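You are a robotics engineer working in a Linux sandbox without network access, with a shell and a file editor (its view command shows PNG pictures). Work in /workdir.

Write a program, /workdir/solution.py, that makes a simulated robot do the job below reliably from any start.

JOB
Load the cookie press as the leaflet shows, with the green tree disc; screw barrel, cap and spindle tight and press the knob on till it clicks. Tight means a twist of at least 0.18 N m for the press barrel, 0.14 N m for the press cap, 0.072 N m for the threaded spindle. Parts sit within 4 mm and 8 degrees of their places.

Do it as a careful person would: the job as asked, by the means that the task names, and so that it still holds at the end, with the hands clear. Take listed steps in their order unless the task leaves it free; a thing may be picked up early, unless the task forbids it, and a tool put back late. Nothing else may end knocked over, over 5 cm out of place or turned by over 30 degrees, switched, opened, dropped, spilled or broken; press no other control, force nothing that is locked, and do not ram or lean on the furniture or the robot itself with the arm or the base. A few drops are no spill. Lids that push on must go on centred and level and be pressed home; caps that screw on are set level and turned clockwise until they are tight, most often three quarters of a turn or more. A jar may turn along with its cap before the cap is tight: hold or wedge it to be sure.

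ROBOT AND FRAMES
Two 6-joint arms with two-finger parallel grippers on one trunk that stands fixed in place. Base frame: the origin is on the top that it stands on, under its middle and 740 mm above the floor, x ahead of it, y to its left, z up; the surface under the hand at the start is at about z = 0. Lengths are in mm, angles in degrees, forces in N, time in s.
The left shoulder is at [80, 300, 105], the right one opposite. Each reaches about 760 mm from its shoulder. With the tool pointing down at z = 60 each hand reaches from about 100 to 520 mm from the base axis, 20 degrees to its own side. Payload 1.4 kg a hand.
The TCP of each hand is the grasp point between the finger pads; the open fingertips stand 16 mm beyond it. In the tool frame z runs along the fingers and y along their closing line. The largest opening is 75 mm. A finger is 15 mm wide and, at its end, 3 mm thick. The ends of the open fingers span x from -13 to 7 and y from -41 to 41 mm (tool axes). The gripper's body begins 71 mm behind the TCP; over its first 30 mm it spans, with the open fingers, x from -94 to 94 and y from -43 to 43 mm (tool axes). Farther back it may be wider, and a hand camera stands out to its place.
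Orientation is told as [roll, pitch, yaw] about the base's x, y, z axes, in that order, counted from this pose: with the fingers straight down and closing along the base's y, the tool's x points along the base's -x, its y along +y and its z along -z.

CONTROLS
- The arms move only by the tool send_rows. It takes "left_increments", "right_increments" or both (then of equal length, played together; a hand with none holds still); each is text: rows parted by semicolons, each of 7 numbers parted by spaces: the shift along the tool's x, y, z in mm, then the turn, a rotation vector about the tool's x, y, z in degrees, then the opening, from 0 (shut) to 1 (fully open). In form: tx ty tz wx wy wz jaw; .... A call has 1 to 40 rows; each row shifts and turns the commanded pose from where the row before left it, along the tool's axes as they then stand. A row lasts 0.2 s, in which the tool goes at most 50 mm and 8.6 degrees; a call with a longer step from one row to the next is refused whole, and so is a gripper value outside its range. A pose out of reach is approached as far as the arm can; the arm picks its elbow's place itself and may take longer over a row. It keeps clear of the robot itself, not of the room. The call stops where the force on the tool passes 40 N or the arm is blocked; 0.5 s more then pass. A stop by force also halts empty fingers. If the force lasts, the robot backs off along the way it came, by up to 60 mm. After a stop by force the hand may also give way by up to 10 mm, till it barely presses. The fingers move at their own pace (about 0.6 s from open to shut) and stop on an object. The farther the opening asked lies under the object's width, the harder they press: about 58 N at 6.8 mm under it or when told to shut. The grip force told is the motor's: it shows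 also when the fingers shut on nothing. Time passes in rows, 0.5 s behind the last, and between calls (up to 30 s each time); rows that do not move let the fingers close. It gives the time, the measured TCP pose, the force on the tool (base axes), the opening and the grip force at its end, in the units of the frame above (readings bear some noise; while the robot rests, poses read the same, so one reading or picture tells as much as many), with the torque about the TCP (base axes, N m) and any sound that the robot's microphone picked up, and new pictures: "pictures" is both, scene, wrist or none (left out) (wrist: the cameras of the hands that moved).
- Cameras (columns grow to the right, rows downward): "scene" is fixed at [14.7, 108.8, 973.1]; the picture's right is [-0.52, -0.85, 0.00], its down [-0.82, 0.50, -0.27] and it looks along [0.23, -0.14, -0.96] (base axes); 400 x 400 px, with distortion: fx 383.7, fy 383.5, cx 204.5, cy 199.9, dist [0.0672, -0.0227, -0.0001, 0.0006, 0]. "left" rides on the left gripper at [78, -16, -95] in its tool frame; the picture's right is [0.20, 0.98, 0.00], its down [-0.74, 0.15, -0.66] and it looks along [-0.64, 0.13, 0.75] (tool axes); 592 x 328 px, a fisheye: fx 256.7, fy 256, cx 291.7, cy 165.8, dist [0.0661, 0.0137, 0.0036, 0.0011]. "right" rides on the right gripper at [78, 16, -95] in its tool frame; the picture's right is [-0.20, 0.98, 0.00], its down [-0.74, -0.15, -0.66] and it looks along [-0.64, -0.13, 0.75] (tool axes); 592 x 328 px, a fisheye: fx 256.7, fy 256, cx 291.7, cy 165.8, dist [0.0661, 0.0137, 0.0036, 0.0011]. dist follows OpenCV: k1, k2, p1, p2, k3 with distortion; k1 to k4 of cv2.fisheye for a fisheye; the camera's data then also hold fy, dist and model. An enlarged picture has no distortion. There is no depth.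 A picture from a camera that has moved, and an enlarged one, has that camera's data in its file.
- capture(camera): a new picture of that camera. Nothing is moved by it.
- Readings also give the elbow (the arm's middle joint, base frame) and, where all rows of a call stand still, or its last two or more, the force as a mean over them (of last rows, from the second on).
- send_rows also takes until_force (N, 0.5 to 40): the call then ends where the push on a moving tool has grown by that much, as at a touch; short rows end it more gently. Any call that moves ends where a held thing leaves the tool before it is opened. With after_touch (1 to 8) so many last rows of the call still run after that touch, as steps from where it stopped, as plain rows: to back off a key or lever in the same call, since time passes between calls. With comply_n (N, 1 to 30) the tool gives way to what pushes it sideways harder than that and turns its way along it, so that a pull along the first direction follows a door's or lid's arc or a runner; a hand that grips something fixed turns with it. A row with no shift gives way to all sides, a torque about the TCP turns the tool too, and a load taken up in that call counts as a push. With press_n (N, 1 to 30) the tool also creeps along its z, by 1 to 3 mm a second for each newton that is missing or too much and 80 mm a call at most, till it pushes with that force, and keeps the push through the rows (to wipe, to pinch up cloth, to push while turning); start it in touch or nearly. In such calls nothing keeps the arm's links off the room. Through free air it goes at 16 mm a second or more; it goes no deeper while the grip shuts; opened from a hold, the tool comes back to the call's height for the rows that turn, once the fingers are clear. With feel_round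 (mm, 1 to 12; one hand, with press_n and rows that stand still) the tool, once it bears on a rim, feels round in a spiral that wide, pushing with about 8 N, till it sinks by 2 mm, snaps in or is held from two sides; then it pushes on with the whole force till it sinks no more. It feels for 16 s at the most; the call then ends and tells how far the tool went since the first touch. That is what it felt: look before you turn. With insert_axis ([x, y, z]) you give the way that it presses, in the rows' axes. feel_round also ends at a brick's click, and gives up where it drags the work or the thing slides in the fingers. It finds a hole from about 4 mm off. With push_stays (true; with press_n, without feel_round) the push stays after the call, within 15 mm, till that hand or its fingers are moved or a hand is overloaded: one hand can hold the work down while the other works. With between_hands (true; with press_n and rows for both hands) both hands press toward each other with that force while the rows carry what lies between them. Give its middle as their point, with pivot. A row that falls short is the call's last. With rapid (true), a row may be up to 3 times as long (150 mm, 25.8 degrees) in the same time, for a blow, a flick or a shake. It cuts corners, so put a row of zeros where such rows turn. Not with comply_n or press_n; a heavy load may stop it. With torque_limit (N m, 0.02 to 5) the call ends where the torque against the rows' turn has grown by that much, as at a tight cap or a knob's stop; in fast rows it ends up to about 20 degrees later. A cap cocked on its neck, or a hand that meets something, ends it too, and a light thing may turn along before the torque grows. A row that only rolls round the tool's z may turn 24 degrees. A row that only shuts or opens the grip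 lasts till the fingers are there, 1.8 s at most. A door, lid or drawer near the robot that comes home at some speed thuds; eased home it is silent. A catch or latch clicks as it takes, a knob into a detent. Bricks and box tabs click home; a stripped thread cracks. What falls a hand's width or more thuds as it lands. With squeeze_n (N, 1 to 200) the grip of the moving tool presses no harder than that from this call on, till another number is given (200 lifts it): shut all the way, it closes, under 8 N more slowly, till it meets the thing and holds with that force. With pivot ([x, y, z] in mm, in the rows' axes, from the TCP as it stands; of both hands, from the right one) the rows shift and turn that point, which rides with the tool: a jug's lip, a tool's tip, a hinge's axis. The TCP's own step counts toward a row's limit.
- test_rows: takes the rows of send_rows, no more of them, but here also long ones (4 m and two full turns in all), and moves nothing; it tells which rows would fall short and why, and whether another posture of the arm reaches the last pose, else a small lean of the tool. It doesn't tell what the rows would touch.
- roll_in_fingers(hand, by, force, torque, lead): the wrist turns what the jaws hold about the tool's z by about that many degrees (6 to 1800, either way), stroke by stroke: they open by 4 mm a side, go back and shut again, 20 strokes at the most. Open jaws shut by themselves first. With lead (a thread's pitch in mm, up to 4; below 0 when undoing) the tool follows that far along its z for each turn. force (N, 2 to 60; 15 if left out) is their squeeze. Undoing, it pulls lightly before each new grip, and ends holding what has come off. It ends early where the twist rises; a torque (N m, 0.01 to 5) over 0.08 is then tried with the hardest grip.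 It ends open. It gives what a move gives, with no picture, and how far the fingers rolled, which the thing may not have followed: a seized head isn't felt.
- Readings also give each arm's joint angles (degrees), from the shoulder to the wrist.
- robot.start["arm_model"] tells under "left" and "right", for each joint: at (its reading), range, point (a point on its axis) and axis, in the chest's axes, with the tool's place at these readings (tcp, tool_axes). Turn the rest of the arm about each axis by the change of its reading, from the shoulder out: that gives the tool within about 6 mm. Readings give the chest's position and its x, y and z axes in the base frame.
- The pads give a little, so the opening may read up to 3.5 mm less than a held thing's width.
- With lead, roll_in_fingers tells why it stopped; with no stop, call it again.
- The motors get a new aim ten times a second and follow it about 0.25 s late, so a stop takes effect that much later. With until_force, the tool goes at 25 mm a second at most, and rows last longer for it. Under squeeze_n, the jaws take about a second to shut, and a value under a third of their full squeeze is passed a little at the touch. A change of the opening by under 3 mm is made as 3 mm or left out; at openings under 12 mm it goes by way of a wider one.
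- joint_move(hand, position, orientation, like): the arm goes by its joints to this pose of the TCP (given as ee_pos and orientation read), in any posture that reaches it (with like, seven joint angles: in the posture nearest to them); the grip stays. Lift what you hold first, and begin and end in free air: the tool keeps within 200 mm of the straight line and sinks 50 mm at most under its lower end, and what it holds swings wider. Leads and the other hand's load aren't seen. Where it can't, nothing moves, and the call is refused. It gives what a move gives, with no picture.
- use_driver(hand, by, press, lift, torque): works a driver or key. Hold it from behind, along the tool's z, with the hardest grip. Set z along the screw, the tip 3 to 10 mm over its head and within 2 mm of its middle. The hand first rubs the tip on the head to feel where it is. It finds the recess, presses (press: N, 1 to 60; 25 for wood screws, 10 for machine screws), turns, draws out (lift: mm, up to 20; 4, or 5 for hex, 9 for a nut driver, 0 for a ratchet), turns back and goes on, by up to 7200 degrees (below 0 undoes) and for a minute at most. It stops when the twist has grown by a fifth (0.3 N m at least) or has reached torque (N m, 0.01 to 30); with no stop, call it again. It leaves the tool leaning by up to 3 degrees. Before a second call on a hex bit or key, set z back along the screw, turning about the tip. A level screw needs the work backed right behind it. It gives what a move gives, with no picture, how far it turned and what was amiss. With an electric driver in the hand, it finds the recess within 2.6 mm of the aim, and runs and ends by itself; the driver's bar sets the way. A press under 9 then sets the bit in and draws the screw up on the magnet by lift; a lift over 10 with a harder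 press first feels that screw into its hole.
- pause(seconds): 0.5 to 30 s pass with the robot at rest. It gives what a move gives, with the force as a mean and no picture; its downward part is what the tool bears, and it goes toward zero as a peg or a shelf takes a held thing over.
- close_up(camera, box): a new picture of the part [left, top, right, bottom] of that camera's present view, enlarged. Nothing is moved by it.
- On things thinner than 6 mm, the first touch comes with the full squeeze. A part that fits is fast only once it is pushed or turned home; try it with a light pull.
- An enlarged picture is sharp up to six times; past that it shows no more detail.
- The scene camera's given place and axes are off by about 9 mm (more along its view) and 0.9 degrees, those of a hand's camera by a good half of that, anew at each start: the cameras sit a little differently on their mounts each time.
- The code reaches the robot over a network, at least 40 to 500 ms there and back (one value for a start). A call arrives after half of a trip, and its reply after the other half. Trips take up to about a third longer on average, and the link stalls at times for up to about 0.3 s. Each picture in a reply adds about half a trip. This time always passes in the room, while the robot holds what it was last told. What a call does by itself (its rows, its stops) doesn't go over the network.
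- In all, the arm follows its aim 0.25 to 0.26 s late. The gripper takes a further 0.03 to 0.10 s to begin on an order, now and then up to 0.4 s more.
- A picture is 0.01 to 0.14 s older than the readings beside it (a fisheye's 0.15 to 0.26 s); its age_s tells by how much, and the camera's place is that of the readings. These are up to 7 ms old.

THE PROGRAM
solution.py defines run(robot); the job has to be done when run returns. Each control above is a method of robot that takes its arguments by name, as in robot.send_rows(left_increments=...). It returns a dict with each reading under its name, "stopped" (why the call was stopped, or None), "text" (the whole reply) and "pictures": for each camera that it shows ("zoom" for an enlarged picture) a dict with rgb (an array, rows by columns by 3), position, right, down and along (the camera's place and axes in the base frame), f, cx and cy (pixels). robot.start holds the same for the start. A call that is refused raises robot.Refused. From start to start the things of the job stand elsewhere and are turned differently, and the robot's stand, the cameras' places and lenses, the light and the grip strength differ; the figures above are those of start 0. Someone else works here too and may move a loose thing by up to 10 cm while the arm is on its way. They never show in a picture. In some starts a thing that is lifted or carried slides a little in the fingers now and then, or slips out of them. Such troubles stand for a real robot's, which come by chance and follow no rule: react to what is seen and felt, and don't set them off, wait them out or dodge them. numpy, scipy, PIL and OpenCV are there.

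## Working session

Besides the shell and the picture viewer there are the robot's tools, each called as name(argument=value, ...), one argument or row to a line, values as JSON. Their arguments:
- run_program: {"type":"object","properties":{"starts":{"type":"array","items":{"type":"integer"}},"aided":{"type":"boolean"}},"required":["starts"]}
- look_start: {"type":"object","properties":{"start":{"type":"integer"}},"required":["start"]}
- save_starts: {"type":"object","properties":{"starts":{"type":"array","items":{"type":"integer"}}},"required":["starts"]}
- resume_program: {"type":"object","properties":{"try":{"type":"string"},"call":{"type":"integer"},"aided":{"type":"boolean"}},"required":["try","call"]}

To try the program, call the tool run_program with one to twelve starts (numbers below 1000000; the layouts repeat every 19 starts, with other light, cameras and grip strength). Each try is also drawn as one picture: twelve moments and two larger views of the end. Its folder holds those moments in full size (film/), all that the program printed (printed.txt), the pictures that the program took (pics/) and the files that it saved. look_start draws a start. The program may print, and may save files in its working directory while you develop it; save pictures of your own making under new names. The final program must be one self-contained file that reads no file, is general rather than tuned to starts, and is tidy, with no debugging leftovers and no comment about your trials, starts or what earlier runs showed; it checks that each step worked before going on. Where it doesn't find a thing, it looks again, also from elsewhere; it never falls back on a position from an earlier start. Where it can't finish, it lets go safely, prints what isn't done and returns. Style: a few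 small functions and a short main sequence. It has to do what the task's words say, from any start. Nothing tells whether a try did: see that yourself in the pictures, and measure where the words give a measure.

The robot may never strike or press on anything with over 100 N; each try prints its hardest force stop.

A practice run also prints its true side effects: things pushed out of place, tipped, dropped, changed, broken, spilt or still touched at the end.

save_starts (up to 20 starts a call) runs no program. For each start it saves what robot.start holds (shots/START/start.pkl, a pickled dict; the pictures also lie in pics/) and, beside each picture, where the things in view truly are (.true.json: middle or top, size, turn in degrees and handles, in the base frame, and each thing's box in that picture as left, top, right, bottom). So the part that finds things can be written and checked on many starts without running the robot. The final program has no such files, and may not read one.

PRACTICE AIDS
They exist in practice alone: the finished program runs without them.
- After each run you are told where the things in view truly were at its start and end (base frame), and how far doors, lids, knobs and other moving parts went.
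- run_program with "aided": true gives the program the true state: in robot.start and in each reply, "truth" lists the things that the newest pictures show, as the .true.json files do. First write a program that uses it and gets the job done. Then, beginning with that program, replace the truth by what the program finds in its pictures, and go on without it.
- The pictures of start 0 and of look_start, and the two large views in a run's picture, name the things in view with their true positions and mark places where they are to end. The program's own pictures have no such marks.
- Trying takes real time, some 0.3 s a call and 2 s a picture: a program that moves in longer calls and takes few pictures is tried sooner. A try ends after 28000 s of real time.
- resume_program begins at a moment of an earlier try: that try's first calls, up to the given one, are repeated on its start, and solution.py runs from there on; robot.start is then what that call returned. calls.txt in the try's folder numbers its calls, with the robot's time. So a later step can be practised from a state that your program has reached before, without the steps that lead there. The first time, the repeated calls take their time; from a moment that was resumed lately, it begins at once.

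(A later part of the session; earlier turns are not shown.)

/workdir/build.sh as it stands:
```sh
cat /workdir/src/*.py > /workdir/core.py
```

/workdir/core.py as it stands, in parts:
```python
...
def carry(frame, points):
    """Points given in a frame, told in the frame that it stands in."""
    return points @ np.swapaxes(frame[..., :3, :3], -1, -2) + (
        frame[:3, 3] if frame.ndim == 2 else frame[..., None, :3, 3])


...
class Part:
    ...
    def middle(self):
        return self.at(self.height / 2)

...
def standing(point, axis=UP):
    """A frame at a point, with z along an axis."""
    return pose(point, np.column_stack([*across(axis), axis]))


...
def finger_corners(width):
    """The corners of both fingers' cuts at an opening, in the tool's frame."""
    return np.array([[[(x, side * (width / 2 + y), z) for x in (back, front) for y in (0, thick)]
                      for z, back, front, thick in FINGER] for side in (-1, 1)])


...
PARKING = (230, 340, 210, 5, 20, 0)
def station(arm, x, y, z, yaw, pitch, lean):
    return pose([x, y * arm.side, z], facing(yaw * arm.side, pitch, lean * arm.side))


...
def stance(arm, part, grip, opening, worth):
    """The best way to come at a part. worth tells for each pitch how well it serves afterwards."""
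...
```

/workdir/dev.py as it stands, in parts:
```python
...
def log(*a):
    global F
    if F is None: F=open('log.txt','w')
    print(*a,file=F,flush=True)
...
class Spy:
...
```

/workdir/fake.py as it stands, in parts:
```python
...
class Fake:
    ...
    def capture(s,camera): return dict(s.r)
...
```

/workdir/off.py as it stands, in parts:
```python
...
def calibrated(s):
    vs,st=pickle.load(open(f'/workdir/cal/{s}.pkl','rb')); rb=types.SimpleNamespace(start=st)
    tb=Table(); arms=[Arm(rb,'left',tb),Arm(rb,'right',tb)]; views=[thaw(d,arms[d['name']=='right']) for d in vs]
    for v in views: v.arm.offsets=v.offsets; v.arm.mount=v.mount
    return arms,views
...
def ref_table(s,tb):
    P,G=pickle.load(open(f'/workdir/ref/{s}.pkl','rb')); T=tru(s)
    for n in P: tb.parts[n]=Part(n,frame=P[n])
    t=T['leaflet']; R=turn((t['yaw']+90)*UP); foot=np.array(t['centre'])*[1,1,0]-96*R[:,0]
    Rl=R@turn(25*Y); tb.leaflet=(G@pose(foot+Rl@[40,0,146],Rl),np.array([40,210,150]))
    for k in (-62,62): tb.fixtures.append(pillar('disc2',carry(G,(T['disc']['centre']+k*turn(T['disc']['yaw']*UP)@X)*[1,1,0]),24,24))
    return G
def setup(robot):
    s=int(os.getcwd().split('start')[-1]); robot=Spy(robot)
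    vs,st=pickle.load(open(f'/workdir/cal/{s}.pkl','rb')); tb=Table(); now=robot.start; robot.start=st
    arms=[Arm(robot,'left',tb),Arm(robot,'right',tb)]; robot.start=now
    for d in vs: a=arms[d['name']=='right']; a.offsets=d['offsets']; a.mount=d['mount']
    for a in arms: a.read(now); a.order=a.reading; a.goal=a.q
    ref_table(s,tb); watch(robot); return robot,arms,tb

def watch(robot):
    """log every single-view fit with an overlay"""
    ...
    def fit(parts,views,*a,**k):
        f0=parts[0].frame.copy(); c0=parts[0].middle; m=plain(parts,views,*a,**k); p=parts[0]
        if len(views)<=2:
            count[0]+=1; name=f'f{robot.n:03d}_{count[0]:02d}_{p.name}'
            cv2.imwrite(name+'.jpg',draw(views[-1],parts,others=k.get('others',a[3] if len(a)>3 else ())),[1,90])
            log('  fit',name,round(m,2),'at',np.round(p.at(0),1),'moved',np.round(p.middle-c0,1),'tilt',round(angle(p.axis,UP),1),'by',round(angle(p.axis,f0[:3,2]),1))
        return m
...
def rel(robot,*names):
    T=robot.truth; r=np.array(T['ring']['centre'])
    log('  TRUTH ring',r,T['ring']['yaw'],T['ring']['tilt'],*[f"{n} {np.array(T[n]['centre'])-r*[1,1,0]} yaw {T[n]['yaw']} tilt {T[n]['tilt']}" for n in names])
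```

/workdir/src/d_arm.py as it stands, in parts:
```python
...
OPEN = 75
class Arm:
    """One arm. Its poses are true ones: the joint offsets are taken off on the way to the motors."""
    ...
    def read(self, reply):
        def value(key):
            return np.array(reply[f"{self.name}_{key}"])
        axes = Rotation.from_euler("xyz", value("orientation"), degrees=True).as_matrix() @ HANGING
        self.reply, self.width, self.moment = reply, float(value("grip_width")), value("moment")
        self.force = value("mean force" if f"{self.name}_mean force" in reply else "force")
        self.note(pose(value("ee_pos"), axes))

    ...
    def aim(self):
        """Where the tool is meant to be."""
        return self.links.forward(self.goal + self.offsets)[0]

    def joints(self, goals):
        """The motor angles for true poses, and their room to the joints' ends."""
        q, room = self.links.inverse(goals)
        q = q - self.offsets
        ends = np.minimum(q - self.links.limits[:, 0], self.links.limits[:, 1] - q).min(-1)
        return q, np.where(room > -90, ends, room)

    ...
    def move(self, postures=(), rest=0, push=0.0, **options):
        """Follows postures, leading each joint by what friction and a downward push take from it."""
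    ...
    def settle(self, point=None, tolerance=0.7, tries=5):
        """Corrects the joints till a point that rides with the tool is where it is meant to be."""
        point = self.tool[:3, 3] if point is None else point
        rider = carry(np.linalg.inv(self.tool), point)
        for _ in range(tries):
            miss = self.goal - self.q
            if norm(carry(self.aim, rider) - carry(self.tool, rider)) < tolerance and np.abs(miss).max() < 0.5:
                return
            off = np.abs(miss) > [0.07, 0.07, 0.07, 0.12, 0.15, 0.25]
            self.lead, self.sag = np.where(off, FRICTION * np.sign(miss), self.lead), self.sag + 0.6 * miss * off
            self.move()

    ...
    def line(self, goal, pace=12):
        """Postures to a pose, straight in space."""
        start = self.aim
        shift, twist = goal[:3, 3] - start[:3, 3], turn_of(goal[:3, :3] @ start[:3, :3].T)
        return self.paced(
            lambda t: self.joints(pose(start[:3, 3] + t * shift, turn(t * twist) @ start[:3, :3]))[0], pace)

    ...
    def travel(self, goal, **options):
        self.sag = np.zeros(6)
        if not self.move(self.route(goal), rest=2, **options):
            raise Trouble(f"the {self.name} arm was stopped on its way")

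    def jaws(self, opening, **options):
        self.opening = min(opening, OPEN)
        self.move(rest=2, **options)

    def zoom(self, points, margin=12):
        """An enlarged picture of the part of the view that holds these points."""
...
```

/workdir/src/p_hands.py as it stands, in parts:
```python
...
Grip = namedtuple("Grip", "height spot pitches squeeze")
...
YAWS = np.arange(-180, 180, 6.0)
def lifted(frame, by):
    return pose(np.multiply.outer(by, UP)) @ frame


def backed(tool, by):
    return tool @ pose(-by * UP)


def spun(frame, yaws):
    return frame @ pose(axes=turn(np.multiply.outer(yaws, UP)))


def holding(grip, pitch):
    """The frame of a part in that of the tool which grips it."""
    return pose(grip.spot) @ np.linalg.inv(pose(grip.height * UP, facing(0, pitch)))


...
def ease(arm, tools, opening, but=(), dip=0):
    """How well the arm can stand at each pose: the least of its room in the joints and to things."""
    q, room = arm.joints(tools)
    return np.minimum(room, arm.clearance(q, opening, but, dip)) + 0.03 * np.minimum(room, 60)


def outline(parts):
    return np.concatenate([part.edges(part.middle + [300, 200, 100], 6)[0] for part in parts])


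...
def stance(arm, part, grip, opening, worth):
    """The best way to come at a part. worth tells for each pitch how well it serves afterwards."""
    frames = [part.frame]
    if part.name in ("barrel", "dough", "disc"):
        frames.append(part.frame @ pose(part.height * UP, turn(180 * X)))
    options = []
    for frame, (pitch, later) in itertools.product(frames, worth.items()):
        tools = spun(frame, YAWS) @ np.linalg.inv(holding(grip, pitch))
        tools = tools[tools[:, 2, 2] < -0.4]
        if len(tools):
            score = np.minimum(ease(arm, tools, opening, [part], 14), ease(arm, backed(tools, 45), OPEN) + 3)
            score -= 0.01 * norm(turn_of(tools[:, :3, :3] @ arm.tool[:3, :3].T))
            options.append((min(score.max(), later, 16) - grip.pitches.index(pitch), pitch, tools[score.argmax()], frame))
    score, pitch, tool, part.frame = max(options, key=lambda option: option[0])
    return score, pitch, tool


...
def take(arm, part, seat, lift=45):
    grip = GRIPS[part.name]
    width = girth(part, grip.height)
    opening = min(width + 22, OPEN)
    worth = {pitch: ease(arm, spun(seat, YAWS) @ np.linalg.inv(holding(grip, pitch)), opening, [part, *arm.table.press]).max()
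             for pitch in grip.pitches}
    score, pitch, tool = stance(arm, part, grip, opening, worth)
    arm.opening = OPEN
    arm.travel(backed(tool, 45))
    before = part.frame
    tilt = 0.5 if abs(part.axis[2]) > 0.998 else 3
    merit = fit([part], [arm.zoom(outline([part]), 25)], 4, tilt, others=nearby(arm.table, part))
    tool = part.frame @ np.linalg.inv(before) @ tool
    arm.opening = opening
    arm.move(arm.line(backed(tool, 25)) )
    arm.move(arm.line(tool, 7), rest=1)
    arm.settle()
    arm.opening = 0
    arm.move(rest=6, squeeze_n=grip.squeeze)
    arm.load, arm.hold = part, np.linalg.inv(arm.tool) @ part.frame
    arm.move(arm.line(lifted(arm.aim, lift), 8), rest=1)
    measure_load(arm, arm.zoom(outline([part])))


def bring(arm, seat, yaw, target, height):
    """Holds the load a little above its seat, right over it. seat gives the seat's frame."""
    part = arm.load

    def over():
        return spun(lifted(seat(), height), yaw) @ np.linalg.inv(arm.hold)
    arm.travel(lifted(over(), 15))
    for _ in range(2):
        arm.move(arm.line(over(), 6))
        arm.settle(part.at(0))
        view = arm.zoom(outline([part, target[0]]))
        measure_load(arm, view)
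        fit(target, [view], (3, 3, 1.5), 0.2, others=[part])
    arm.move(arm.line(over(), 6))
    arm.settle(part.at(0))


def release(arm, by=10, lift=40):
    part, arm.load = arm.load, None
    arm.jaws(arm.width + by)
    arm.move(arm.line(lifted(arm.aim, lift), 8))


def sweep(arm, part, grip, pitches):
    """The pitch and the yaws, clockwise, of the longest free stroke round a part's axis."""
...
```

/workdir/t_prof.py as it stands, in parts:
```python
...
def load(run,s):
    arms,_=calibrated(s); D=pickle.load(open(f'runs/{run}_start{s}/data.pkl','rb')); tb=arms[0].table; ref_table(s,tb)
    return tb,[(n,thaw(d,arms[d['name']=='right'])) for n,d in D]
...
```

View /workdir/tmp/m.png

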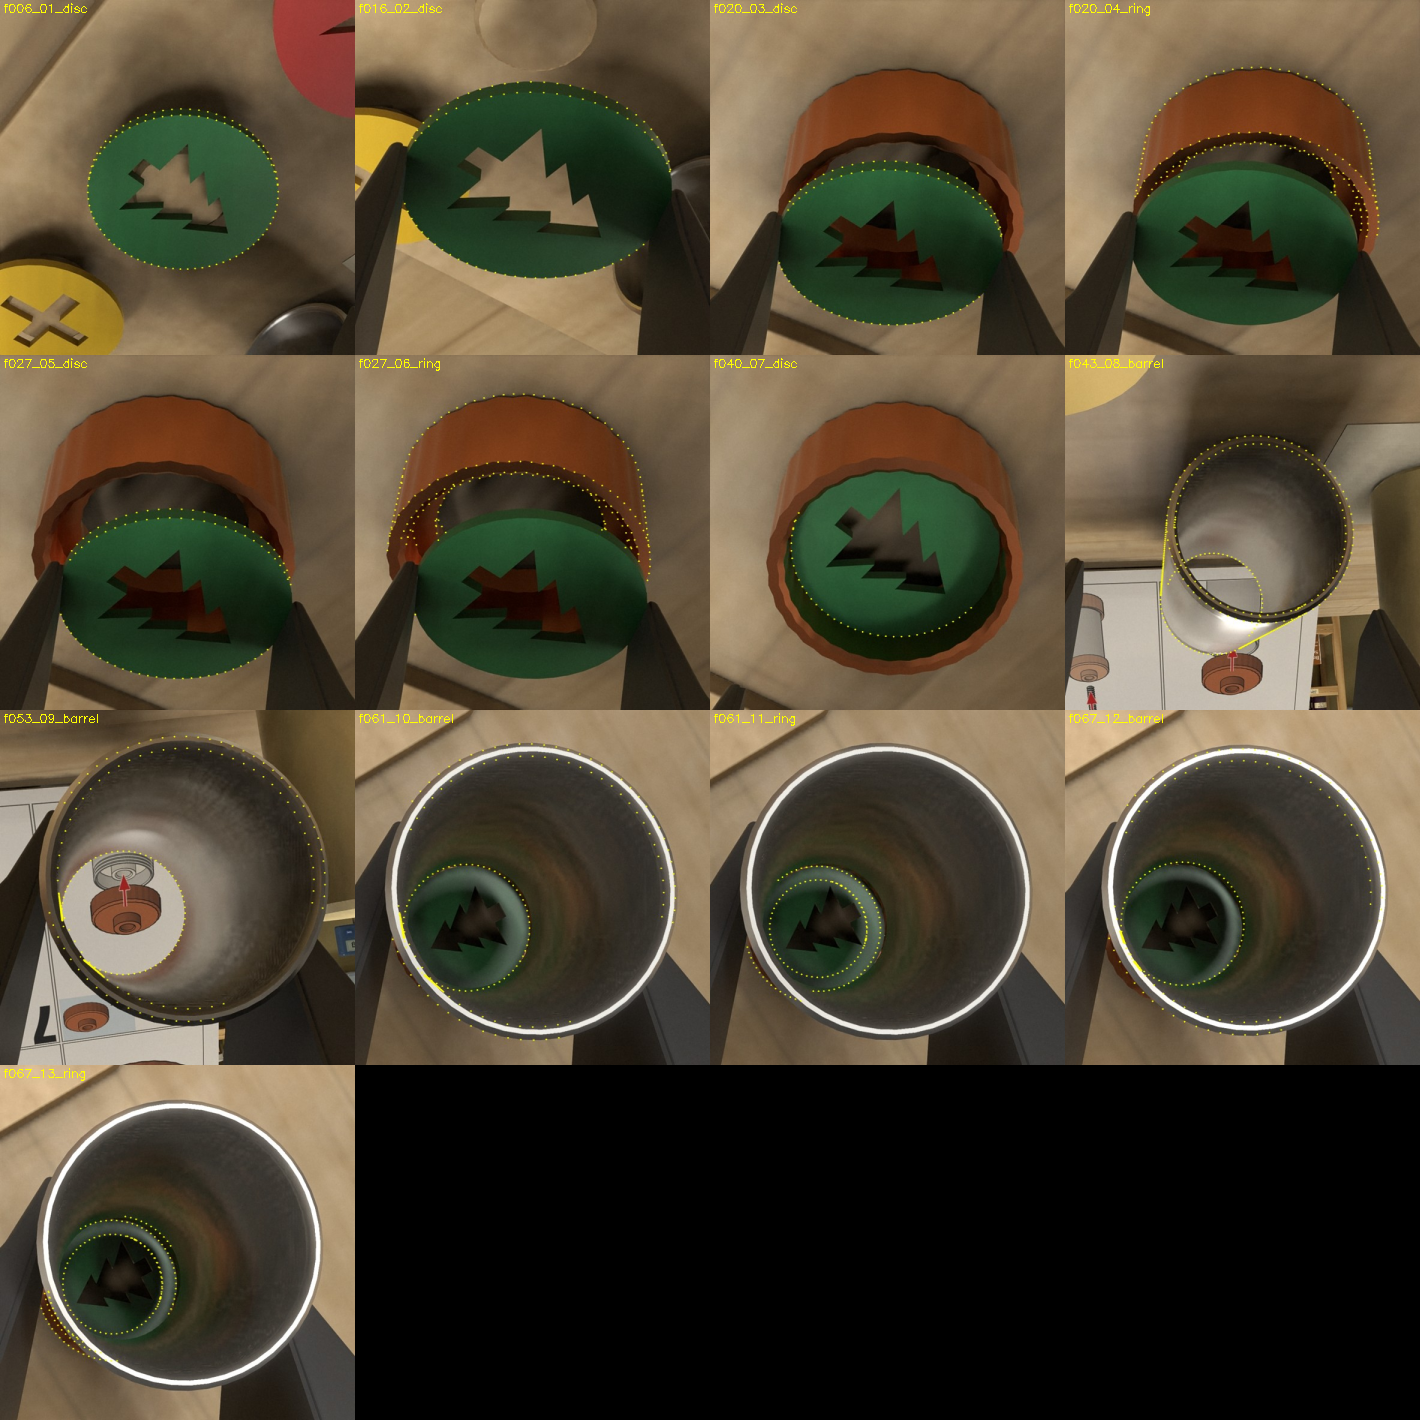

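```bash
cd /workdir
cat >> off.py <<'E'

def mark(robot,arms,tb,name,**extra):
    """checkpoint for resume_program"""
    keep=[(a.robot,a.reply,a.lens) for a in arms]
    for a in arms: a.robot=None; a.reply=None
    pickle.dump((arms,tb,robot.n,robot.truth,extra),open(f'{name}.pkl','wb'))
    for a,k in zip(arms,keep): a.robot,a.reply,a.lens=k
    log('MARK',name,robot.n); print('MARK',name,robot.n)
def resume(robot,path):
    robot=Spy(robot); arms,tb,robot.n,robot.truth,extra=pickle.load(open(f'/workdir/runs/{path}.pkl','rb'))
    for a in arms: a.robot=robot
    watch(robot); return robot,arms,tb
def trace():
    plain=Arm.send
    def send(a,postures,**k):
        r=plain(a,postures,**k); log('      order-q',postures[-1]-a.q,'goal-q',a.goal-a.q,'tcp miss',a.aim[:3,3]-a.tool[:3,3]); return r
    Arm.send=send
E
python - <<'E'
import re
p='/workdir/src/d_arm.py'; s=open(p).read()
s=s.replace("""self.sag + 0.6 * miss * off
            self.move()""","""self.sag + 0.5 * miss * off
            self.move(rest=2)""")
open(p,'w').write(s)
p='/workdir/src/p_hands.py'; s=open(p).read()
s=s.replace("""tools = tools[tools[:, 2, 2] < -0.4]""","""tips = carry(tools, finger_corners(opening)[:, 0].reshape(-1, 3))[..., 2].min(-1)
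        tools = tools[(tools[:, 2, 2] < -0.4) & (tips > min(part.middle[2] - 17, 25))]""")
s=s.replace("arm.move(arm.line(tool, 7), rest=1)\n    arm.settle()","arm.move(arm.line(tool, 7), rest=2)\n    arm.settle(tolerance=1.2, tries=3)")
s=s.replace("""        arm.move(arm.line(over(), 6))
        arm.settle(part.at(0))""","""        arm.move(arm.line(over(), 6), rest=2)""")
s=s.replace("""    arm.move(arm.line(over(), 6))
    arm.settle(part.at(0))""","""    arm.move(arm.line(over(), 6), rest=2)
    arm.settle(part.at(0))""")
open(p,'w').write(s)
E
sh build.sh
cat > solution.py <<'E'
import sys; sys.path.insert(0,'/workdir')
from off import *
def run(robot):
    robot,arms,tb=setup(robot); trace(); L,R=arms; P=tb.parts; ring=P['ring']; tb.press=[ring]
    def peek(*n): robot.capture(camera='scene'); rel(robot,*n)
    for a in arms:
        a.move(a.line(lifted(a.aim,20))); a.travel(station(a,*PARKING))
    seat=lambda h:(lambda:standing(ring.at(h)))
    def best(a,h):
        e=ease(a,spun(seat(h)(),YAWS)@np.linalg.inv(a.hold),a.width+10,tb.press); log('ease',e.max(),YAWS[e.argmax()]); return YAWS[e.argmax()]
    log('DISC'); d=P['disc']; take(L,d,seat(25)()); log('hold',L.hold[:3,3],L.hold[:3,2])
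    bring(L,seat(22),best(L,25),[ring],10)
    L.move(L.line(lifted(L.aim,-7),4),rest=2); L.settle(d.at(0)); log('disc',d.at(0)-ring.at(0)); peek('disc')
    release(L); d.frame=seat(10)(); tb.press.append(d); core.fit([ring,d],[L.zoom(outline([ring]))],1.5,0.2); peek('disc')
    log('BARREL'); b=P['barrel']; take(L,b,seat(20)(),60); log('hold',L.hold[:3,3],L.hold[:3,2])
    yaw=best(L,20); over=lambda h:spun(seat(h)(),yaw)@np.linalg.inv(L.hold)
    L.travel(over(45)); L.move(L.line(over(28),6),rest=2); L.settle(b.at(0)); peek('barrel')
    L.move(L.line(over(13),3),rest=2); log('foot',b.at(0)-ring.at(0),L.force); peek('barrel')
    L.load=None; L.jaws(L.width+16); peek('barrel'); L.move(L.line(backed(L.aim,50),8)); L.move(L.line(lifted(L.aim,20),8)); b.frame=seat(17.5)(); tb.press.append(b); peek('barrel')
    grip=Grip(95,(0,0,4),(12,),30)
    score,pitch,start,span=sweep(L,b,grip,(12,)); log('sweep',score,pitch,start,span)
    at=lambda y:spun(standing(b.at(0)),y)@np.linalg.inv(holding(grip,pitch))
    L.opening=OPEN; L.travel(lifted(at(start),32)); core.fit([b,ring],[L.zoom(outline([b,ring]))],2,0.3)
    L.move(L.line(at(start),8),rest=2); L.settle()
    mark(robot,arms,tb,'barrel_in')
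    for k in range(6):
        L.jaws(0,squeeze_n=grip.squeeze); L.move(rest=3,push=[4,8,12,12]); peek('barrel')
        for ys in np.split(np.linspace(start,start-span,22)[1:],3):
            ok=L.move(L.joints(at(ys))[0],push=12,torque_limit=0.35); peek('barrel')
            if not ok: break
        L.move(rest=1); L.jaws(62); peek('barrel')
        if not ok: break
        L.move(L.joints(at(np.linspace(start-span,start,22)[1:]))[0],rest=1)
    mark(robot,arms,tb,'barrel_tight')
E
OMP_NUM_THREADS=1 python fake.py 2 | tail -5
```

```text
MARK barrel_in 46Traceback (most recent call last):
  File "/workdir/fake.py", line 34, in <module>
    t=time.time(); f=Fake(n); runpy.run_path('/workdir/solution.py')['run'](f); print('sim',f.r['clock'],'cpu',time.time()-t)
                              ~~~~~~~~~~~~~~~~~~~~~~~~~~~~~~~~~~~~~~~~~~~~~^^^
  File "/workdir/solution.py", line 33, in run
    L.move(L.joints(at(np.linspace(start-span,start,22)[1:]))[0],rest=1)
    ~~~~~~^^^^^^^^^^^^^^^^^^^^^^^^^^^^^^^^^^^^^^^^^^^^^^^^^^^^^^^^^^^^^^
  File "/workdir/core.py", line 509, in move
    return self.send(orders, **options)
           ~~~~~~~~~^^^^^^^^^^^^^^^^^^^
  File "/workdir/off.py", line 61, in send
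    r=plain(a,postures,**k); log('      order-q',postures[-1]-a.q,'goal-q',a.goal-a.q,'tcp miss',a.aim[:3,3]-a.tool[:3,3]); return r
  File "/workdir/core.py", line 492, in send
    self.read(self.robot.send_rows(**{f"{self.name}_increments": ";".join(rows)}, **options))
              ~~~~~~~~~~~~~~~~~~~~^^^^^^^^^^^^^^^^^^^^^^^^^^^^^^^^^^^^^^^^^^^^^^^^^^^^^^^^^^
  File "/workdir/dev.py", line 19, in call
    r=getattr(s.robot,name)(**kw); s.n+=1; s.clock=r.get('clock',s.clock); s.truth.update(truth(r))
  File "/workdir/fake.py", line 17, in send_rows
    assert norm(r[:3])<=50 and norm(r[3:6])<=8.6 and 0<=r[6]<=1,r
           ^^^^^^^^^^^^^^^^^^^^^^^^^^^^^^^^^^^^^^^^^^^^^^^^^^^^
AssertionError: [ 3.87  1.78 -2.25 -2.68  0.75 -8.22  0.83]
```

```bash
cd /workdir && sed -i 's/,22)\[1:\]/,25)[1:]/g' solution.py && OMP_NUM_THREADS=1 python fake.py 2 | tail -5
```

```text
MARK barrel_in 46
MARK barrel_tight 124
sim 174.8 cpu 3.6329703330993652
```

run_program(
  starts=[2],
  aided=true,
)

```text
start 2: the program ran to its end; ended at 203 s after 135 calls; force stops 1, the hardest at 45 N; side effects: none; picture: runs/015_start2/film.png
truly, at the start (base frame, mm): press nose ring middle [235.0, -29.0, 11.0], turned -80.0 degrees; tree disc middle [235.0, 160.0, 23.0], turned -90.0 degrees; chilled dough log middle [335.0, 205.0, 47.0], turned -90.0 degrees; piston middle [186.0, -138.0, 19.0], turned 134.0 degrees; press barrel middle [351.0, 135.0, 32.0], turned 89.0 degrees; press cap middle [356.0, -181.0, 21.0], turned -130.0 degrees; threaded spindle middle [327.0, -247.0, 62.0], turned -89.0 degrees; press knob middle [245.0, -216.0, 18.0], turned -45.0 degrees; parts board middle [275.0, -198.0, 18.0], turned -89.0 degrees; star disc middle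 [235.0, 222.0, 23.0], turned -90.0 degrees; disc board middle [290.0, 160.0, 11.0], turned -90.0 degrees; cross disc middle [235.0, 98.0, 23.0], turned -90.0 degrees; leaflet middle [534.0, -17.0, 133.0], turned -94.0 degrees
truly, at the end (base frame, mm): press nose ring middle [231.0, -30.0, 11.0], turned -80.0 degrees; tree disc middle [232.0, -31.0, 11.0], turned -96.0 degrees; chilled dough log middle [401.0, 191.0, 47.0], turned -84.0 degrees; piston middle [186.0, -138.0, 19.0], turned 134.0 degrees; press barrel middle [418.0, 129.0, 31.0], turned 92.0 degrees; press cap middle [356.0, -181.0, 21.0], turned -130.0 degrees; threaded spindle middle [327.0, -247.0, 62.0], turned -89.0 degrees; press knob middle [245.0, -216.0, 18.0], turned -45.0 degrees; cross disc middle [313.0, 74.0, 23.0], turned -84.0 degrees; parts board middle [275.0, -198.0, 18.0], turned -89.0 degrees; disc board middle [361.0, 142.0, 11.0], turned -84.0 degrees; star disc middle [300.0, 197.0, 23.0], turned -84.0 degrees; leaflet middle [552.0, -25.0, 133.0], turned -97.0 degrees
MARK barrel_in 57
MARK barrel_tight 135
```

```bash
cd /workdir && grep -v order-q runs/015_start2/log.txt | cut -c1-260 | sed -n 1,75p
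```

```text
 #1 1.2 l n2  [399.2, 296.1, 150.0] [-0.6, -0.2, 0.4] F [0.2, 0.3, 0.3] [0.03, -0.03, 0.03] w 75.0 0.0  
 #2 3.8 l n10  [221.5, 354.6, 209.0] [5.0, -18.2, 1.7] F [0.39, -0.96, 2.32] [-0.05, 0.05, 0.04] w 75.0 0.1  
 #3 4.8 r n2  [401.5, -296.0, 150.5] [0.4, -1.1, -0.4] F [-8.0, 0.1, -2.3] [0.01, -0.05, 0.01] w 75.0 0.0  
 #4 7.1 r n9  [242.0, -334.3, 214.9] [-0.2, -23.3, -3.9] F [0.28, 1.27, 2.17] [0.0, 0.1, -0.09] w 75.0 0.0  
DISC
 #5 10.6 l n14  [233.2, 171.3, 82.8] [2.9, -9.6, -65.0] F [0.36, -0.55, 2.26] [0.03, 0.06, 0.07] w 75.0 0.1  
  fit f006_01_disc 0.73 at [237.6 149.2  24.5] moved [ 2.1 -0.3 -1.7] tilt 0.2 by 0.2
 #7 12.0 l n2  [237.5, 170.5, 61.2] [2.8, -9.3, -64.9] F [-0.4, -1.2, 2.5] [0.05, 0.04, 0.02] w 69.0 0.0  
 #8 13.8 l n6  [241.5, 164.7, 36.8] [2.9, -10.0, -64.7] F [0.22, 0.08, 2.43] [0.08, 0.0, -0.09] w 69.0 0.1  
 #9 14.9 l n3  [242.9, 164.0, 36.1] [3.4, -9.6, -64.8] F [-3.21, 3.36, -1.26] [-0.04, 0.07, -0.05] w 69.0 0.0  
 #10 18.3 l n7 {'squeeze_n': 25} [242.8, 163.5, 36.5] [3.6, -9.6, -64.8] F [0.66, 0.64, -0.66] [0.01, 0.08, -0.07] w 45.7 20.8  
 #11 20.3 l n7  [243.2, 163.3, 82.4] [3.7, -9.8, -64.8] F [1.3, 0.6, -2.2] [-0.1, -0.01, -0.1] w 45.7 20.6  
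  fit f012_02_disc 0.83 at [238.2 149.   70.5] moved [ 0.4 -0.4 -0.4] tilt 0.2 by 0.4
hold [ 1.9   0.48 12.88] [-0.21  0.01 -0.98]
ease 18.4575993974961 -6.0
 #13 23.0 l n10  [240.1, -22.8, 63.5] [4.3, -11.0, -69.3] F [-0.86, 1.1, 0.4] [0.03, 0.07, -0.04] w 45.7 21.1  
 #14 24.6 l n5  [239.2, -22.9, 48.9] [4.4, -10.7, -69.3] F [0.49, 0.36, 2.48] [0.01, 0.08, -0.05] w 45.7 21.4  
  fit f015_03_disc 0.79 at [228.6 -34.7  36.3] moved [-0.2  0.2  0.3] tilt 0.2 by 0.1
  fit f015_04_ring 0.59 at [233.2 -39.4   3.8] moved [ 3.4 -2.8 -0.2] tilt 0.2 by 0.2
 #16 26.2 l n3  [244.7, -24.8, 48.5] [4.5, -10.9, -69.0] F [-3.59, 6.1, -1.35] [-0.07, 0.05, 0.04] w 45.7 20.5  
  fit f017_05_disc 0.82 at [234.2 -37.   35.7] moved [ 0.  -0.1 -0.1] tilt 0.2 by 0.1
  fit f017_06_ring 0.63 at [234.2 -39.    3.9] moved [1.  0.4 0.1] tilt 0.5 by 0.3
 #18 27.8 l n3  [245.1, -25.0, 48.8] [4.5, -11.0, -69.0] F [-3.66, 6.28, -1.74] [-0.11, 0.01, 0.05] w 45.7 20.5  
 #19 29.0 l n3  [244.2, -26.5, 49.3] [4.9, -11.0, -69.4] F [-2.74, 6.9, -1.38] [-0.08, 0.02, -0.01] w 45.7 20.9  
 #20 30.2 l n3  [246.1, -25.8, 49.0] [4.7, -11.0, -69.1] F [-1.69, 2.32, 0.19] [0.0, -0.03, 0.03] w 45.7 21.7  
 #21 31.3 l n3  [243.9, -27.3, 48.5] [4.6, -11.0, -69.5] F [-1.45, 3.19, -0.73] [-0.01, -0.08, 0.04] w 45.7 20.8  
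 #22 32.5 l n3  [245.3, -26.5, 48.4] [4.6, -10.9, -69.3] F [-3.01, 5.23, -0.49] [-0.04, -0.03, 0.01] w 45.7 21.3  
 #23 33.9 l n4  [245.6, -26.2, 41.5] [4.6, -11.0, -69.3] F [-0.86, -0.4, 2.18] [0.09, -0.07, 0.08] w 45.7 21.0  
disc [ 0.68  0.24 24.67]
  TRUTH ring [235. -29.  11.] -80.0 0 disc [ 1.  1. 27.] yaw -94.0 tilt 1
 #25 35.3 l n3  [245.8, -25.8, 40.6] [4.5, -11.0, -69.4] F [-0.3, -0.43, 2.44] [0.07, -0.01, 0.07] w 55.8 0.0  
 #26 36.9 l n5  [247.1, -27.4, 81.3] [4.6, -11.4, -69.4] F [0.3, -0.9, -3.7] [0.0, -0.13, 0.02] w 55.8 0.1  
  fit f027_07_ring 0.59 at [228.5 -39.3   4.7] moved [-5.7 -0.2  0.9] tilt 0.6 by 0.1
  TRUTH ring [231. -30.  11.] -80.0 0 disc [ 1. -1. 11.] yaw -96.0 tilt 0
BARREL
 #29 44.6 l n29  [310.5, 152.9, 73.4] [41.9, 45.0, -139.6] F [-6.88, -0.02, 21.57] [0.25, 3.27, -0.15] w 74.0 0.2  
  fit f030_08_barrel 0.5 at [409.4 121.9  25.4] moved [ 7.4  4.6 -5.8] tilt 87.8 by 1.6
 #31 46.0 l n3  [340.6, 156.2, 72.2] [48.3, 42.5, -131.3] F [-14.9, 5.8, 34.0] [0.13, 4.83, -0.53] w 68.7 0.1  
 #32 47.8 l n6  [368.4, 149.1, 83.6] [59.2, 40.4, -121.9] F [-11.59, 7.15, 34.55] [-0.01, 2.01, -0.53] w 69.4 0.0 stopped in row 6 (left hand): the force on the tool passed its limit at 45 N (the readings are from after the stop); the commanded pose is now the
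 #33 49.8 l n7 {'squeeze_n': 200} [366.2, 152.0, 73.8] [57.0, 39.6, -122.6] F [-0.85, -0.23, 2.58] [0.05, -0.04, 0.01] w 0.0 40.1  ['stops so far: 1, the hardest at 45 N']
 #34 52.2 l n9  [369.0, 151.1, 134.5] [57.5, 39.4, -122.2] F [0.5, -0.9, -3.9] [0.01, -0.07, 0.05] w 0.0 40.3  ['stops so far: 1, the hardest at 45 N']
  fit f035_09_barrel 0.14 at [406.  119.1  87.3] moved [-6.4 -2.9  0.5] tilt 87.6 by 0.9
hold [-22.94 -13.32  56.42] [-0.37 -0.18 -0.91]
ease 18.264956605394264 96.0
 #36 58.4 l n26  [215.9, 17.6, 77.6] [-6.2, -20.4, -38.5] F [-2.31, 4.48, -2.18] [-0.01, -0.09, -0.01] w 0.0 40.0  ['stops so far: 1, the hardest at 45 N']
 #37 59.9 l n5  [214.1, 18.9, 60.6] [-6.2, -19.8, -38.2] F [0.66, 0.26, 2.76] [0.09, 0.01, -0.01] w 0.0 40.3  ['stops so far: 1, the hardest at 45 N']
 #38 61.1 l n3  [216.9, 18.8, 65.7] [-6.4, -21.7, -38.4] F [2.77, -4.78, 1.41] [0.05, 0.1, -0.01] w 0.0 40.3  ['stops so far: 1, the hardest at 45 N']
 #39 62.2 l n3  [217.6, 17.6, 68.2] [-6.0, -22.5, -38.1] F [0.7, -0.15, -2.78] [0.01, 0.08, -0.08] w 0.0 40.2  ['stops so far: 1, the hardest at 45 N']
 #40 63.4 l n3  [220.3, 16.3, 70.3] [-6.4, -22.7, -37.6] F [-1.9, 2.16, -2.34] [0.09, -0.06, 0.01] w 0.0 39.9  ['stops so far: 1, the hardest at 45 N']
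 #41 64.6 l n3  [218.7, 16.2, 70.1] [-6.3, -22.7, -38.6] F [2.33, -3.74, 0.79] [0.02, -0.01, 0.03] w 0.0 40.4  ['stops so far: 1, the hardest at 45 N']
 #42 65.7 l n3  [219.6, 16.6, 69.8] [-6.3, -22.7, -38.0] F [1.27, -1.98, 0.66] [-0.01, 0.02, -0.06] w 0.0 40.4  ['stops so far: 1, the hardest at 45 N']
  TRUTH ring [231. -30.  11.] -80.0 0 barrel [187. 159.  31.] yaw 92.0 tilt 90
 #44 67.8 l n7  [217.9, 18.7, 54.4] [-6.2, -22.2, -37.9] F [0.17, 0.5, 3.1] [0.03, 0.06, -0.09] w 0.0 40.3  ['stops so far: 1, the hardest at 45 N']
foot [-0.87  2.22 11.86] [0.17 0.5  3.1 ]
  TRUTH ring [231. -30.  11.] -80.0 0 barrel [187. 159.  31.] yaw 92.0 tilt 90
 #46 69.2 l n3  [218.1, 18.7, 53.0] [-6.1, -22.0, -37.9] F [-0.38, 0.96, 1.12] [0.06, 0.07, -0.05] w 16.0 0.1  ['stops so far: 1, the hardest at 45 N']
  TRUTH ring [231. -30.  11.] -80.0 0 barrel [187. 159.  31.] yaw 92.0 tilt 90
 #48 71.3 l n7  [211.7, 34.6, 100.0] [-6.3, -22.8, -37.5] F [0.0, 0.0, -2.7] [-0.13, -0.02, 0.02] w 16.0 0.1  ['stops so far: 1, the hardest at 45 N']
 #49 72.4 l n3  [212.4, 35.0, 120.6] [-6.3, -23.0, -37.7] F [0.6, -1.1, -3.9] [-0.12, -0.01, 0.05] w 16.0 0.1  ['stops so far: 1, the hardest at 45 N']
  TRUTH ring [231. -30.  11.] -80.0 0 barrel [187. 159.  31.] yaw 92.0 tilt 90
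sweep 150 12 9.0 150
 #51 75.8 l n12  [235.6, -24.9, 142.5] [4.8, -12.9, 4.9] F [-2.78, 6.62, -3.33] [-0.05, 0.09, -0.08] w 75.0 0.2  ['stops so far: 1, the hardest at 45 N']
  fit f052_10_barrel 0.23 at [227.9 -40.1  22. ] moved [-0.7 -0.9 -0.3] tilt 0.0 by 0.0
 #53 78.0 l n7  [233.8, -26.2, 110.6] [4.7, -13.2, 5.0] F [3.85, -7.4, 2.13] [0.02, 0.11, -0.04] w 75.0 0.1  ['stops so far: 1, the hardest at 45 N']
 #54 79.2 l n3  [235.2, -26.5, 114.9] [4.0, -14.1, 5.2] F [2.94, -4.44, 0.17] [0.03, 0.12, -0.04] w 75.0 0.1  ['stops so far: 1, the hardest at 45 N']
 #55 80.4 l n3  [235.8, -27.0, 117.7] [3.4, -14.3, 5.3] F [2.38, -4.91, 0.43] [0.01, 0.06, 0.02] w 75.0 0.0  ['stops so far: 1, the hardest at 45 N']
 #56 81.5 l n3  [235.9, -27.0, 118.4] [3.3, -14.6, 5.2] F [2.08, -3.46, -0.71] [-0.02, 0.1, -0.01] w 75.0 0.1  ['stops so far: 1, the hardest at 45 N']
 #57 82.7 l n3  [236.2, -26.2, 120.2] [3.0, -14.7, 5.5] F [3.04, -5.98, 1.48] [0.04, 0.08, -0.08] w 75.0 0.1  ['stops so far: 1, the hardest at 45 N']
MARK barrel_in 57
 #58 86.7 l n3 {'squeeze_n': 30} [236.7, -26.4, 120.5] [2.9, -14.8, 5.5] F [1.08, -1.85, -0.42] [0.05, 0.03, -0.05] w 0.0 10.1  ['stops so far: 1, the hardest at 45 N']
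 #59 88.0 l n4  [236.8, -24.7, 116.1] [3.7, -14.8, 5.3] F [-1.6, 2.7, -1.2] [-0.06, 0.06, 0.02] w 0.0 9.6  ['stops so far: 1, the hardest at 45 N']
  TRUTH ring [231. -30.  11.] -80.0 0 barrel [187. 159.  31.] yaw 92.0 tilt 90
 #61 90.2 l n8 {'torque_limit': 0.35} [236.5, -21.9, 115.1] [5.2, -10.5, -43.6] F [-1.7, 5.1, -1.5] [0.09, -0.04, 0.06] w 0.0 9.9  ['stops so far: 1, the hardest at 45 N']
  TRUTH ring [231. -30.  11.] -80.0 0 barrel [187. 159.  31.] yaw 92.0 tilt 90
 #63 92.5 l n8 {'torque_limit': 0.35} [237.5, -24.6, 115.2] [2.2, -8.0, -93.3] F [-3.5, 5.7, -3.2] [-0.04, -0.11, 0.08] w 0.0 9.8  ['stops so far: 1, the hardest at 45 N']
```

View /workdir/runs/015_start2/film.png

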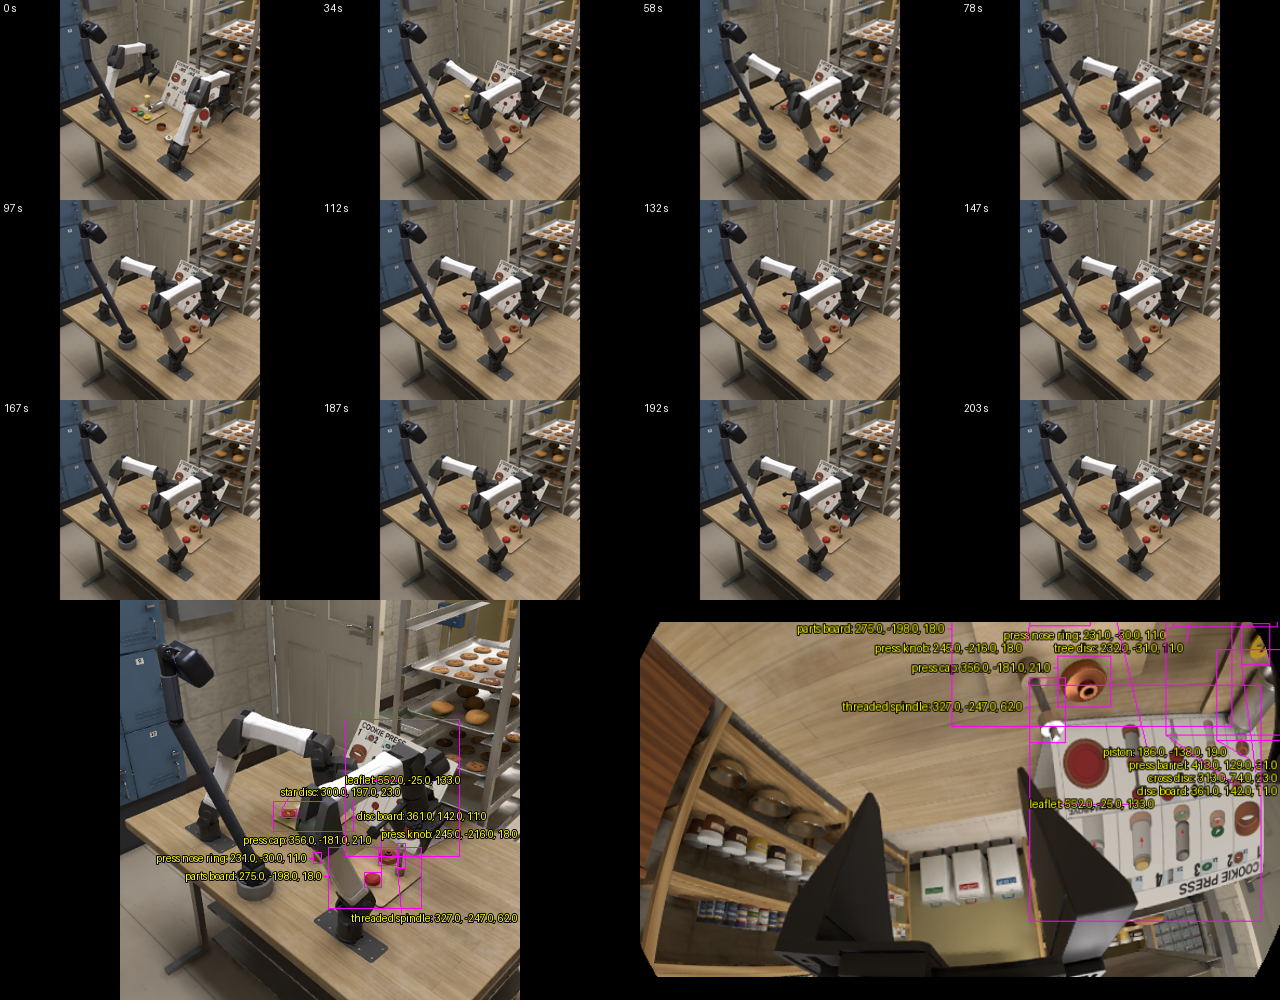

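```bash
cd /workdir && cat > t_st.py <<'E'
from off import *
arms,views=calibrated(2); L,R=arms; tb=L.table; ref_table(2,tb); b=tb.parts['barrel']; tb.press=[tb.parts['ring']]
grip=GRIPS['barrel']
print(b.middle,b.axis)
for p in grip.pitches:
    try: s,pitch,tool=stance(L,b,grip,69,{p:20}); print(p,round(s+grip.pitches.index(p),1),tool[:3,3],tool[:3,2])
    except ValueError: print(p,'none')
E
OMP_NUM_THREADS=1 python t_st.py; cat t_plan.py; grep -A1 -E "^ #(5|8|9|1[3-9]|2[0-3]|3[6-9]|4[0-2]|5[1-7]) " runs/015_start2/log.txt | grep order | cut -c1-200
```

```text
[349.75 122.04  33.13] [-1.    0.09  0.01]
45 -30.6 [339.26 123.09  33.94] [ 0.69 -0.14 -0.71]
37 -29.4 [339.14 123.32  34.59] [ 0.78 -0.2  -0.6 ]
55 -30.8 [339.29 122.99  33.07] [ 0.56 -0.14 -0.82]
-45 none
-37 none
-55 none
65 -31.7 [339.18 123.02  32.21] [ 0.41 -0.04 -0.91]
-65 none
28 -31.8 [338.88 123.5   35.32] [ 0.87 -0.18 -0.47]
-28 none
from off import *
import sys
H=dict(disc=25,barrel=20,dough=52,piston=95,cap=115,spindle=132,knob=205); F=dict(disc=10,barrel=12,dough=12,piston=91,cap=106,spindle=110,knob=205)
for s in map(int,sys.argv[1:]):
    arms,_=calibrated(s); tb=arms[0].table; ref_table(s,tb); P=tb.parts; ring=P['ring']; tb.press=[ring]; out=[]
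    for n in H:
        a=arms[n not in('disc','barrel','dough')]; a.tool=station(a,*PARKING); p=P[n]; g=GRIPS[n]; op=min(girth(p,g.height)+22,OPEN); seat=standing(ring.at(H[n]))
        worth={k:ease(a,spun(seat,YAWS)@np.linalg.inv(holding(g,k)),op,[p,*tb.press]).max() for k in g.pitches}
        sc,k,tool=stance(a,p,g,op,worth); out.append(f'{n} {k}:{sc+g.pitches.index(k):.0f}/{worth[k]:.0f}')
        p.frame=standing(ring.at(F[n])); tb.press.append(p)
        if n in('barrel','cap','spindle'):
            g2=g._replace(height=95) if n=='barrel' else g
            out.append('['+' '.join(f'{r[1]}:{r[3]:.0f}' for r in [sweep(b,p,g2,(12,20,28,36)) for b in arms])+']')
    print(s,*out,flush=True)
      order-q [-0.23  0.33  0.14 -0.82 -0.   -0.74] goal-q [-0.35  0.1  -0.03 -0.42  0.48 -0.22] tcp miss [ 3.36  0.91 -0.15]
      order-q [ 0.38  0.58 -0.21 -0.36  0.02  0.63] goal-q [ 0.26  0.35 -0.38  0.04  0.5   0.11] tcp miss [ 1.42 -0.77  0.31]
      order-q [ 0.15  0.19 -0.45 -0.23  0.57  0.4 ] goal-q [-0.1  -0.22 -0.09  0.17 -0.16 -0.12] tcp miss [ 0.07 -0.06  1.17]
      order-q [ 0.27  0.56 -0.76 -0.05  0.81  0.82] goal-q [ 0.15  0.33 -0.59  0.35  0.33  0.3 ] tcp miss [ 0.31 -1.2   0.55]
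      order-q [ 0.08  0.36 -0.05 -0.51  0.64  0.65] goal-q [-0.04  0.13 -0.22 -0.11  0.16  0.13] tcp miss [ 1.22 -1.08  0.23]
      order-q [ 0.16  0.43 -0.49  0.41  0.62 -0.35] goal-q [ 0.28  0.2  -0.32  0.01  0.14  0.17] tcp miss [-0.77 -2.    0.17]
      order-q [ 0.08  0.48 -0.52  0.52  0.7  -0.45] goal-q [ 0.2   0.25 -0.35  0.12  0.22  0.07] tcp miss [-0.14 -1.29 -0.01]
      order-q [ 0.01  0.48 -0.43  0.42  0.41 -0.45] goal-q [-0.21  0.13 -0.09  0.02 -0.18  0.07] tcp miss [ 0.84  0.15 -0.42]
      order-q [ 0.06  0.45 -0.39  0.42 -0.42 -0.36] goal-q [ 0.18  0.03 -0.01  0.02  0.04  0.16] tcp miss [-1.13 -0.48 -0.16]
      order-q [ 0.03  0.37 -0.39  0.49 -0.31 -0.33] goal-q [-0.18 -0.05 -0.    0.09  0.15  0.19] tcp miss [1.15 0.94 0.32]
      order-q [-0.06  0.28 -0.29  0.37 -0.31 -0.28] goal-q [ 0.06 -0.14  0.1  -0.03  0.14  0.24] tcp miss [-0.3   0.19  0.43]
      order-q [ 0.01  0.39 -0.09 -0.29 -0.29 -0.22] goal-q [ 0.13 -0.02 -0.04  0.11  0.17  0.3 ] tcp miss [-0.62 -0.08  0.33]
      order-q [ 0.17 -1.67  0.01 -0.07  0.41  0.62] goal-q [ 0.05 -1.9   0.18 -0.47  0.89  0.1 ] tcp miss [ 2.88 -0.46  9.47]
      order-q [ 0.12 -1.8   0.58 -1.54  0.49  0.22] goal-q [-0.   -2.03  0.41 -1.14  0.97 -0.3 ] tcp miss [ 4.6  -1.88  9.52]
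      order-q [ 0.31 -1.74  0.04 -1.05  1.64 -0.36] goal-q [ 0.19 -0.5  -0.33 -0.08  0.67  0.31] tcp miss [ 1.81 -1.78  4.33]
      order-q [-0.01 -1.61 -0.37 -0.92  1.06  0.29] goal-q [-0.22 -0.12 -0.24  0.05 -0.24 -0.24] tcp miss [ 1.18 -0.57  1.92]
      order-q [ 0.09 -1.82  0.07 -1.01  0.27  0.27] goal-q [ 0.22 -0.27  0.32 -0.04  0.05 -0.25] tcp miss [-1.58  0.76 -0.26]
      order-q [ 0.21 -1.86  0.43 -0.98  0.48 -0.19] goal-q [-0.01 -0.17  0.18 -0.01  0.26  0.45] tcp miss [ 0.09  0.8  -0.06]
      order-q [ 0.34 -1.97  0.48 -0.93  1.38  0.64] goal-q [ 0.12 -0.2   0.14  0.04  0.07  0.02] tcp miss [-0.86  0.44  0.26]
      order-q [ 0.52 -1.53 -0.08 -0.2   1.6   1.08] goal-q [ 0.4  -1.76  0.09 -0.6   1.12  0.56] tcp miss [ 1.11 -0.86 10.36]
      order-q [ 0.25 -2.01  0.4  -1.    1.37  0.72] goal-q [ 0.13 -1.78  0.23 -0.6   0.89  0.2 ] tcp miss [ 2.24 -0.46  9.98]
      order-q [ 0.22 -2.17  0.48 -1.05  1.24  0.6 ] goal-q [ 0.04 -1.05  0.2  -0.35  0.32  0.08] tcp miss [ 0.86 -0.16  5.67]
      order-q [ 0.28 -2.27  0.62 -1.05  1.44  0.71] goal-q [ 0.1  -0.62  0.24 -0.18  0.36  0.19] tcp miss [0.25 0.35 2.78]
      order-q [ 0.23 -2.38  0.62 -1.01  1.39  0.75] goal-q [-0.   -0.42  0.12 -0.05  0.12  0.23] tcp miss [0.17 0.35 2.1 ]
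      order-q [ 0.34 -2.18  0.51 -0.98  1.4   0.63] goal-q [ 0.11 -0.01 -0.05 -0.01  0.14  0.11] tcp miss [-0.16 -0.44  0.25]
```

```bash
cd /workdir && grep -E "^ #32 " runs/015_start2/log.txt; grep -h -o "stopped in row.*" runs/*/log.txt | cut -c1-420 | sed 's/[0-9]\+/N/g' | sort | uniq -c | sort -rn | head
```

```text
 #32 47.8 l n6  [368.4, 149.1, 83.6] [59.2, 40.4, -121.9] F [-11.59, 7.15, 34.55] [-0.01, 2.01, -0.53] w 69.4 0.0 stopped in row 6 (left hand): the force on the tool passed its limit at 45 N (the readings are from after the stop); the commanded pose is now the measured one ['stops so far: 1, the hardest at 45 N', 'stopped in row 6 (left hand): the force on the tool passed its limit at 45 N (the readings are from after the stop); the commanded pose is now the measured one']
      1 stopped in row N (right hand): the force on the tool passed its limit at N N (the readings are from after the stop); the commanded pose is now the measured one ['stops so far: N, the hardest at N N', 'stopped in row N (right hand): the force on the tool passed its limit at N N (the readings are from after the stop); the commanded pose is now the measured one']
      1 stopped in row N (left hand): the force on the tool passed its limit at N N (the readings are from after the stop); the commanded pose is now the measured one ['stops so far: N, the hardest at N N', 'stopped in row N (left hand): the force on the tool passed its limit at N N (the readings are from after the stop); the commanded pose is now the measured one']
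```

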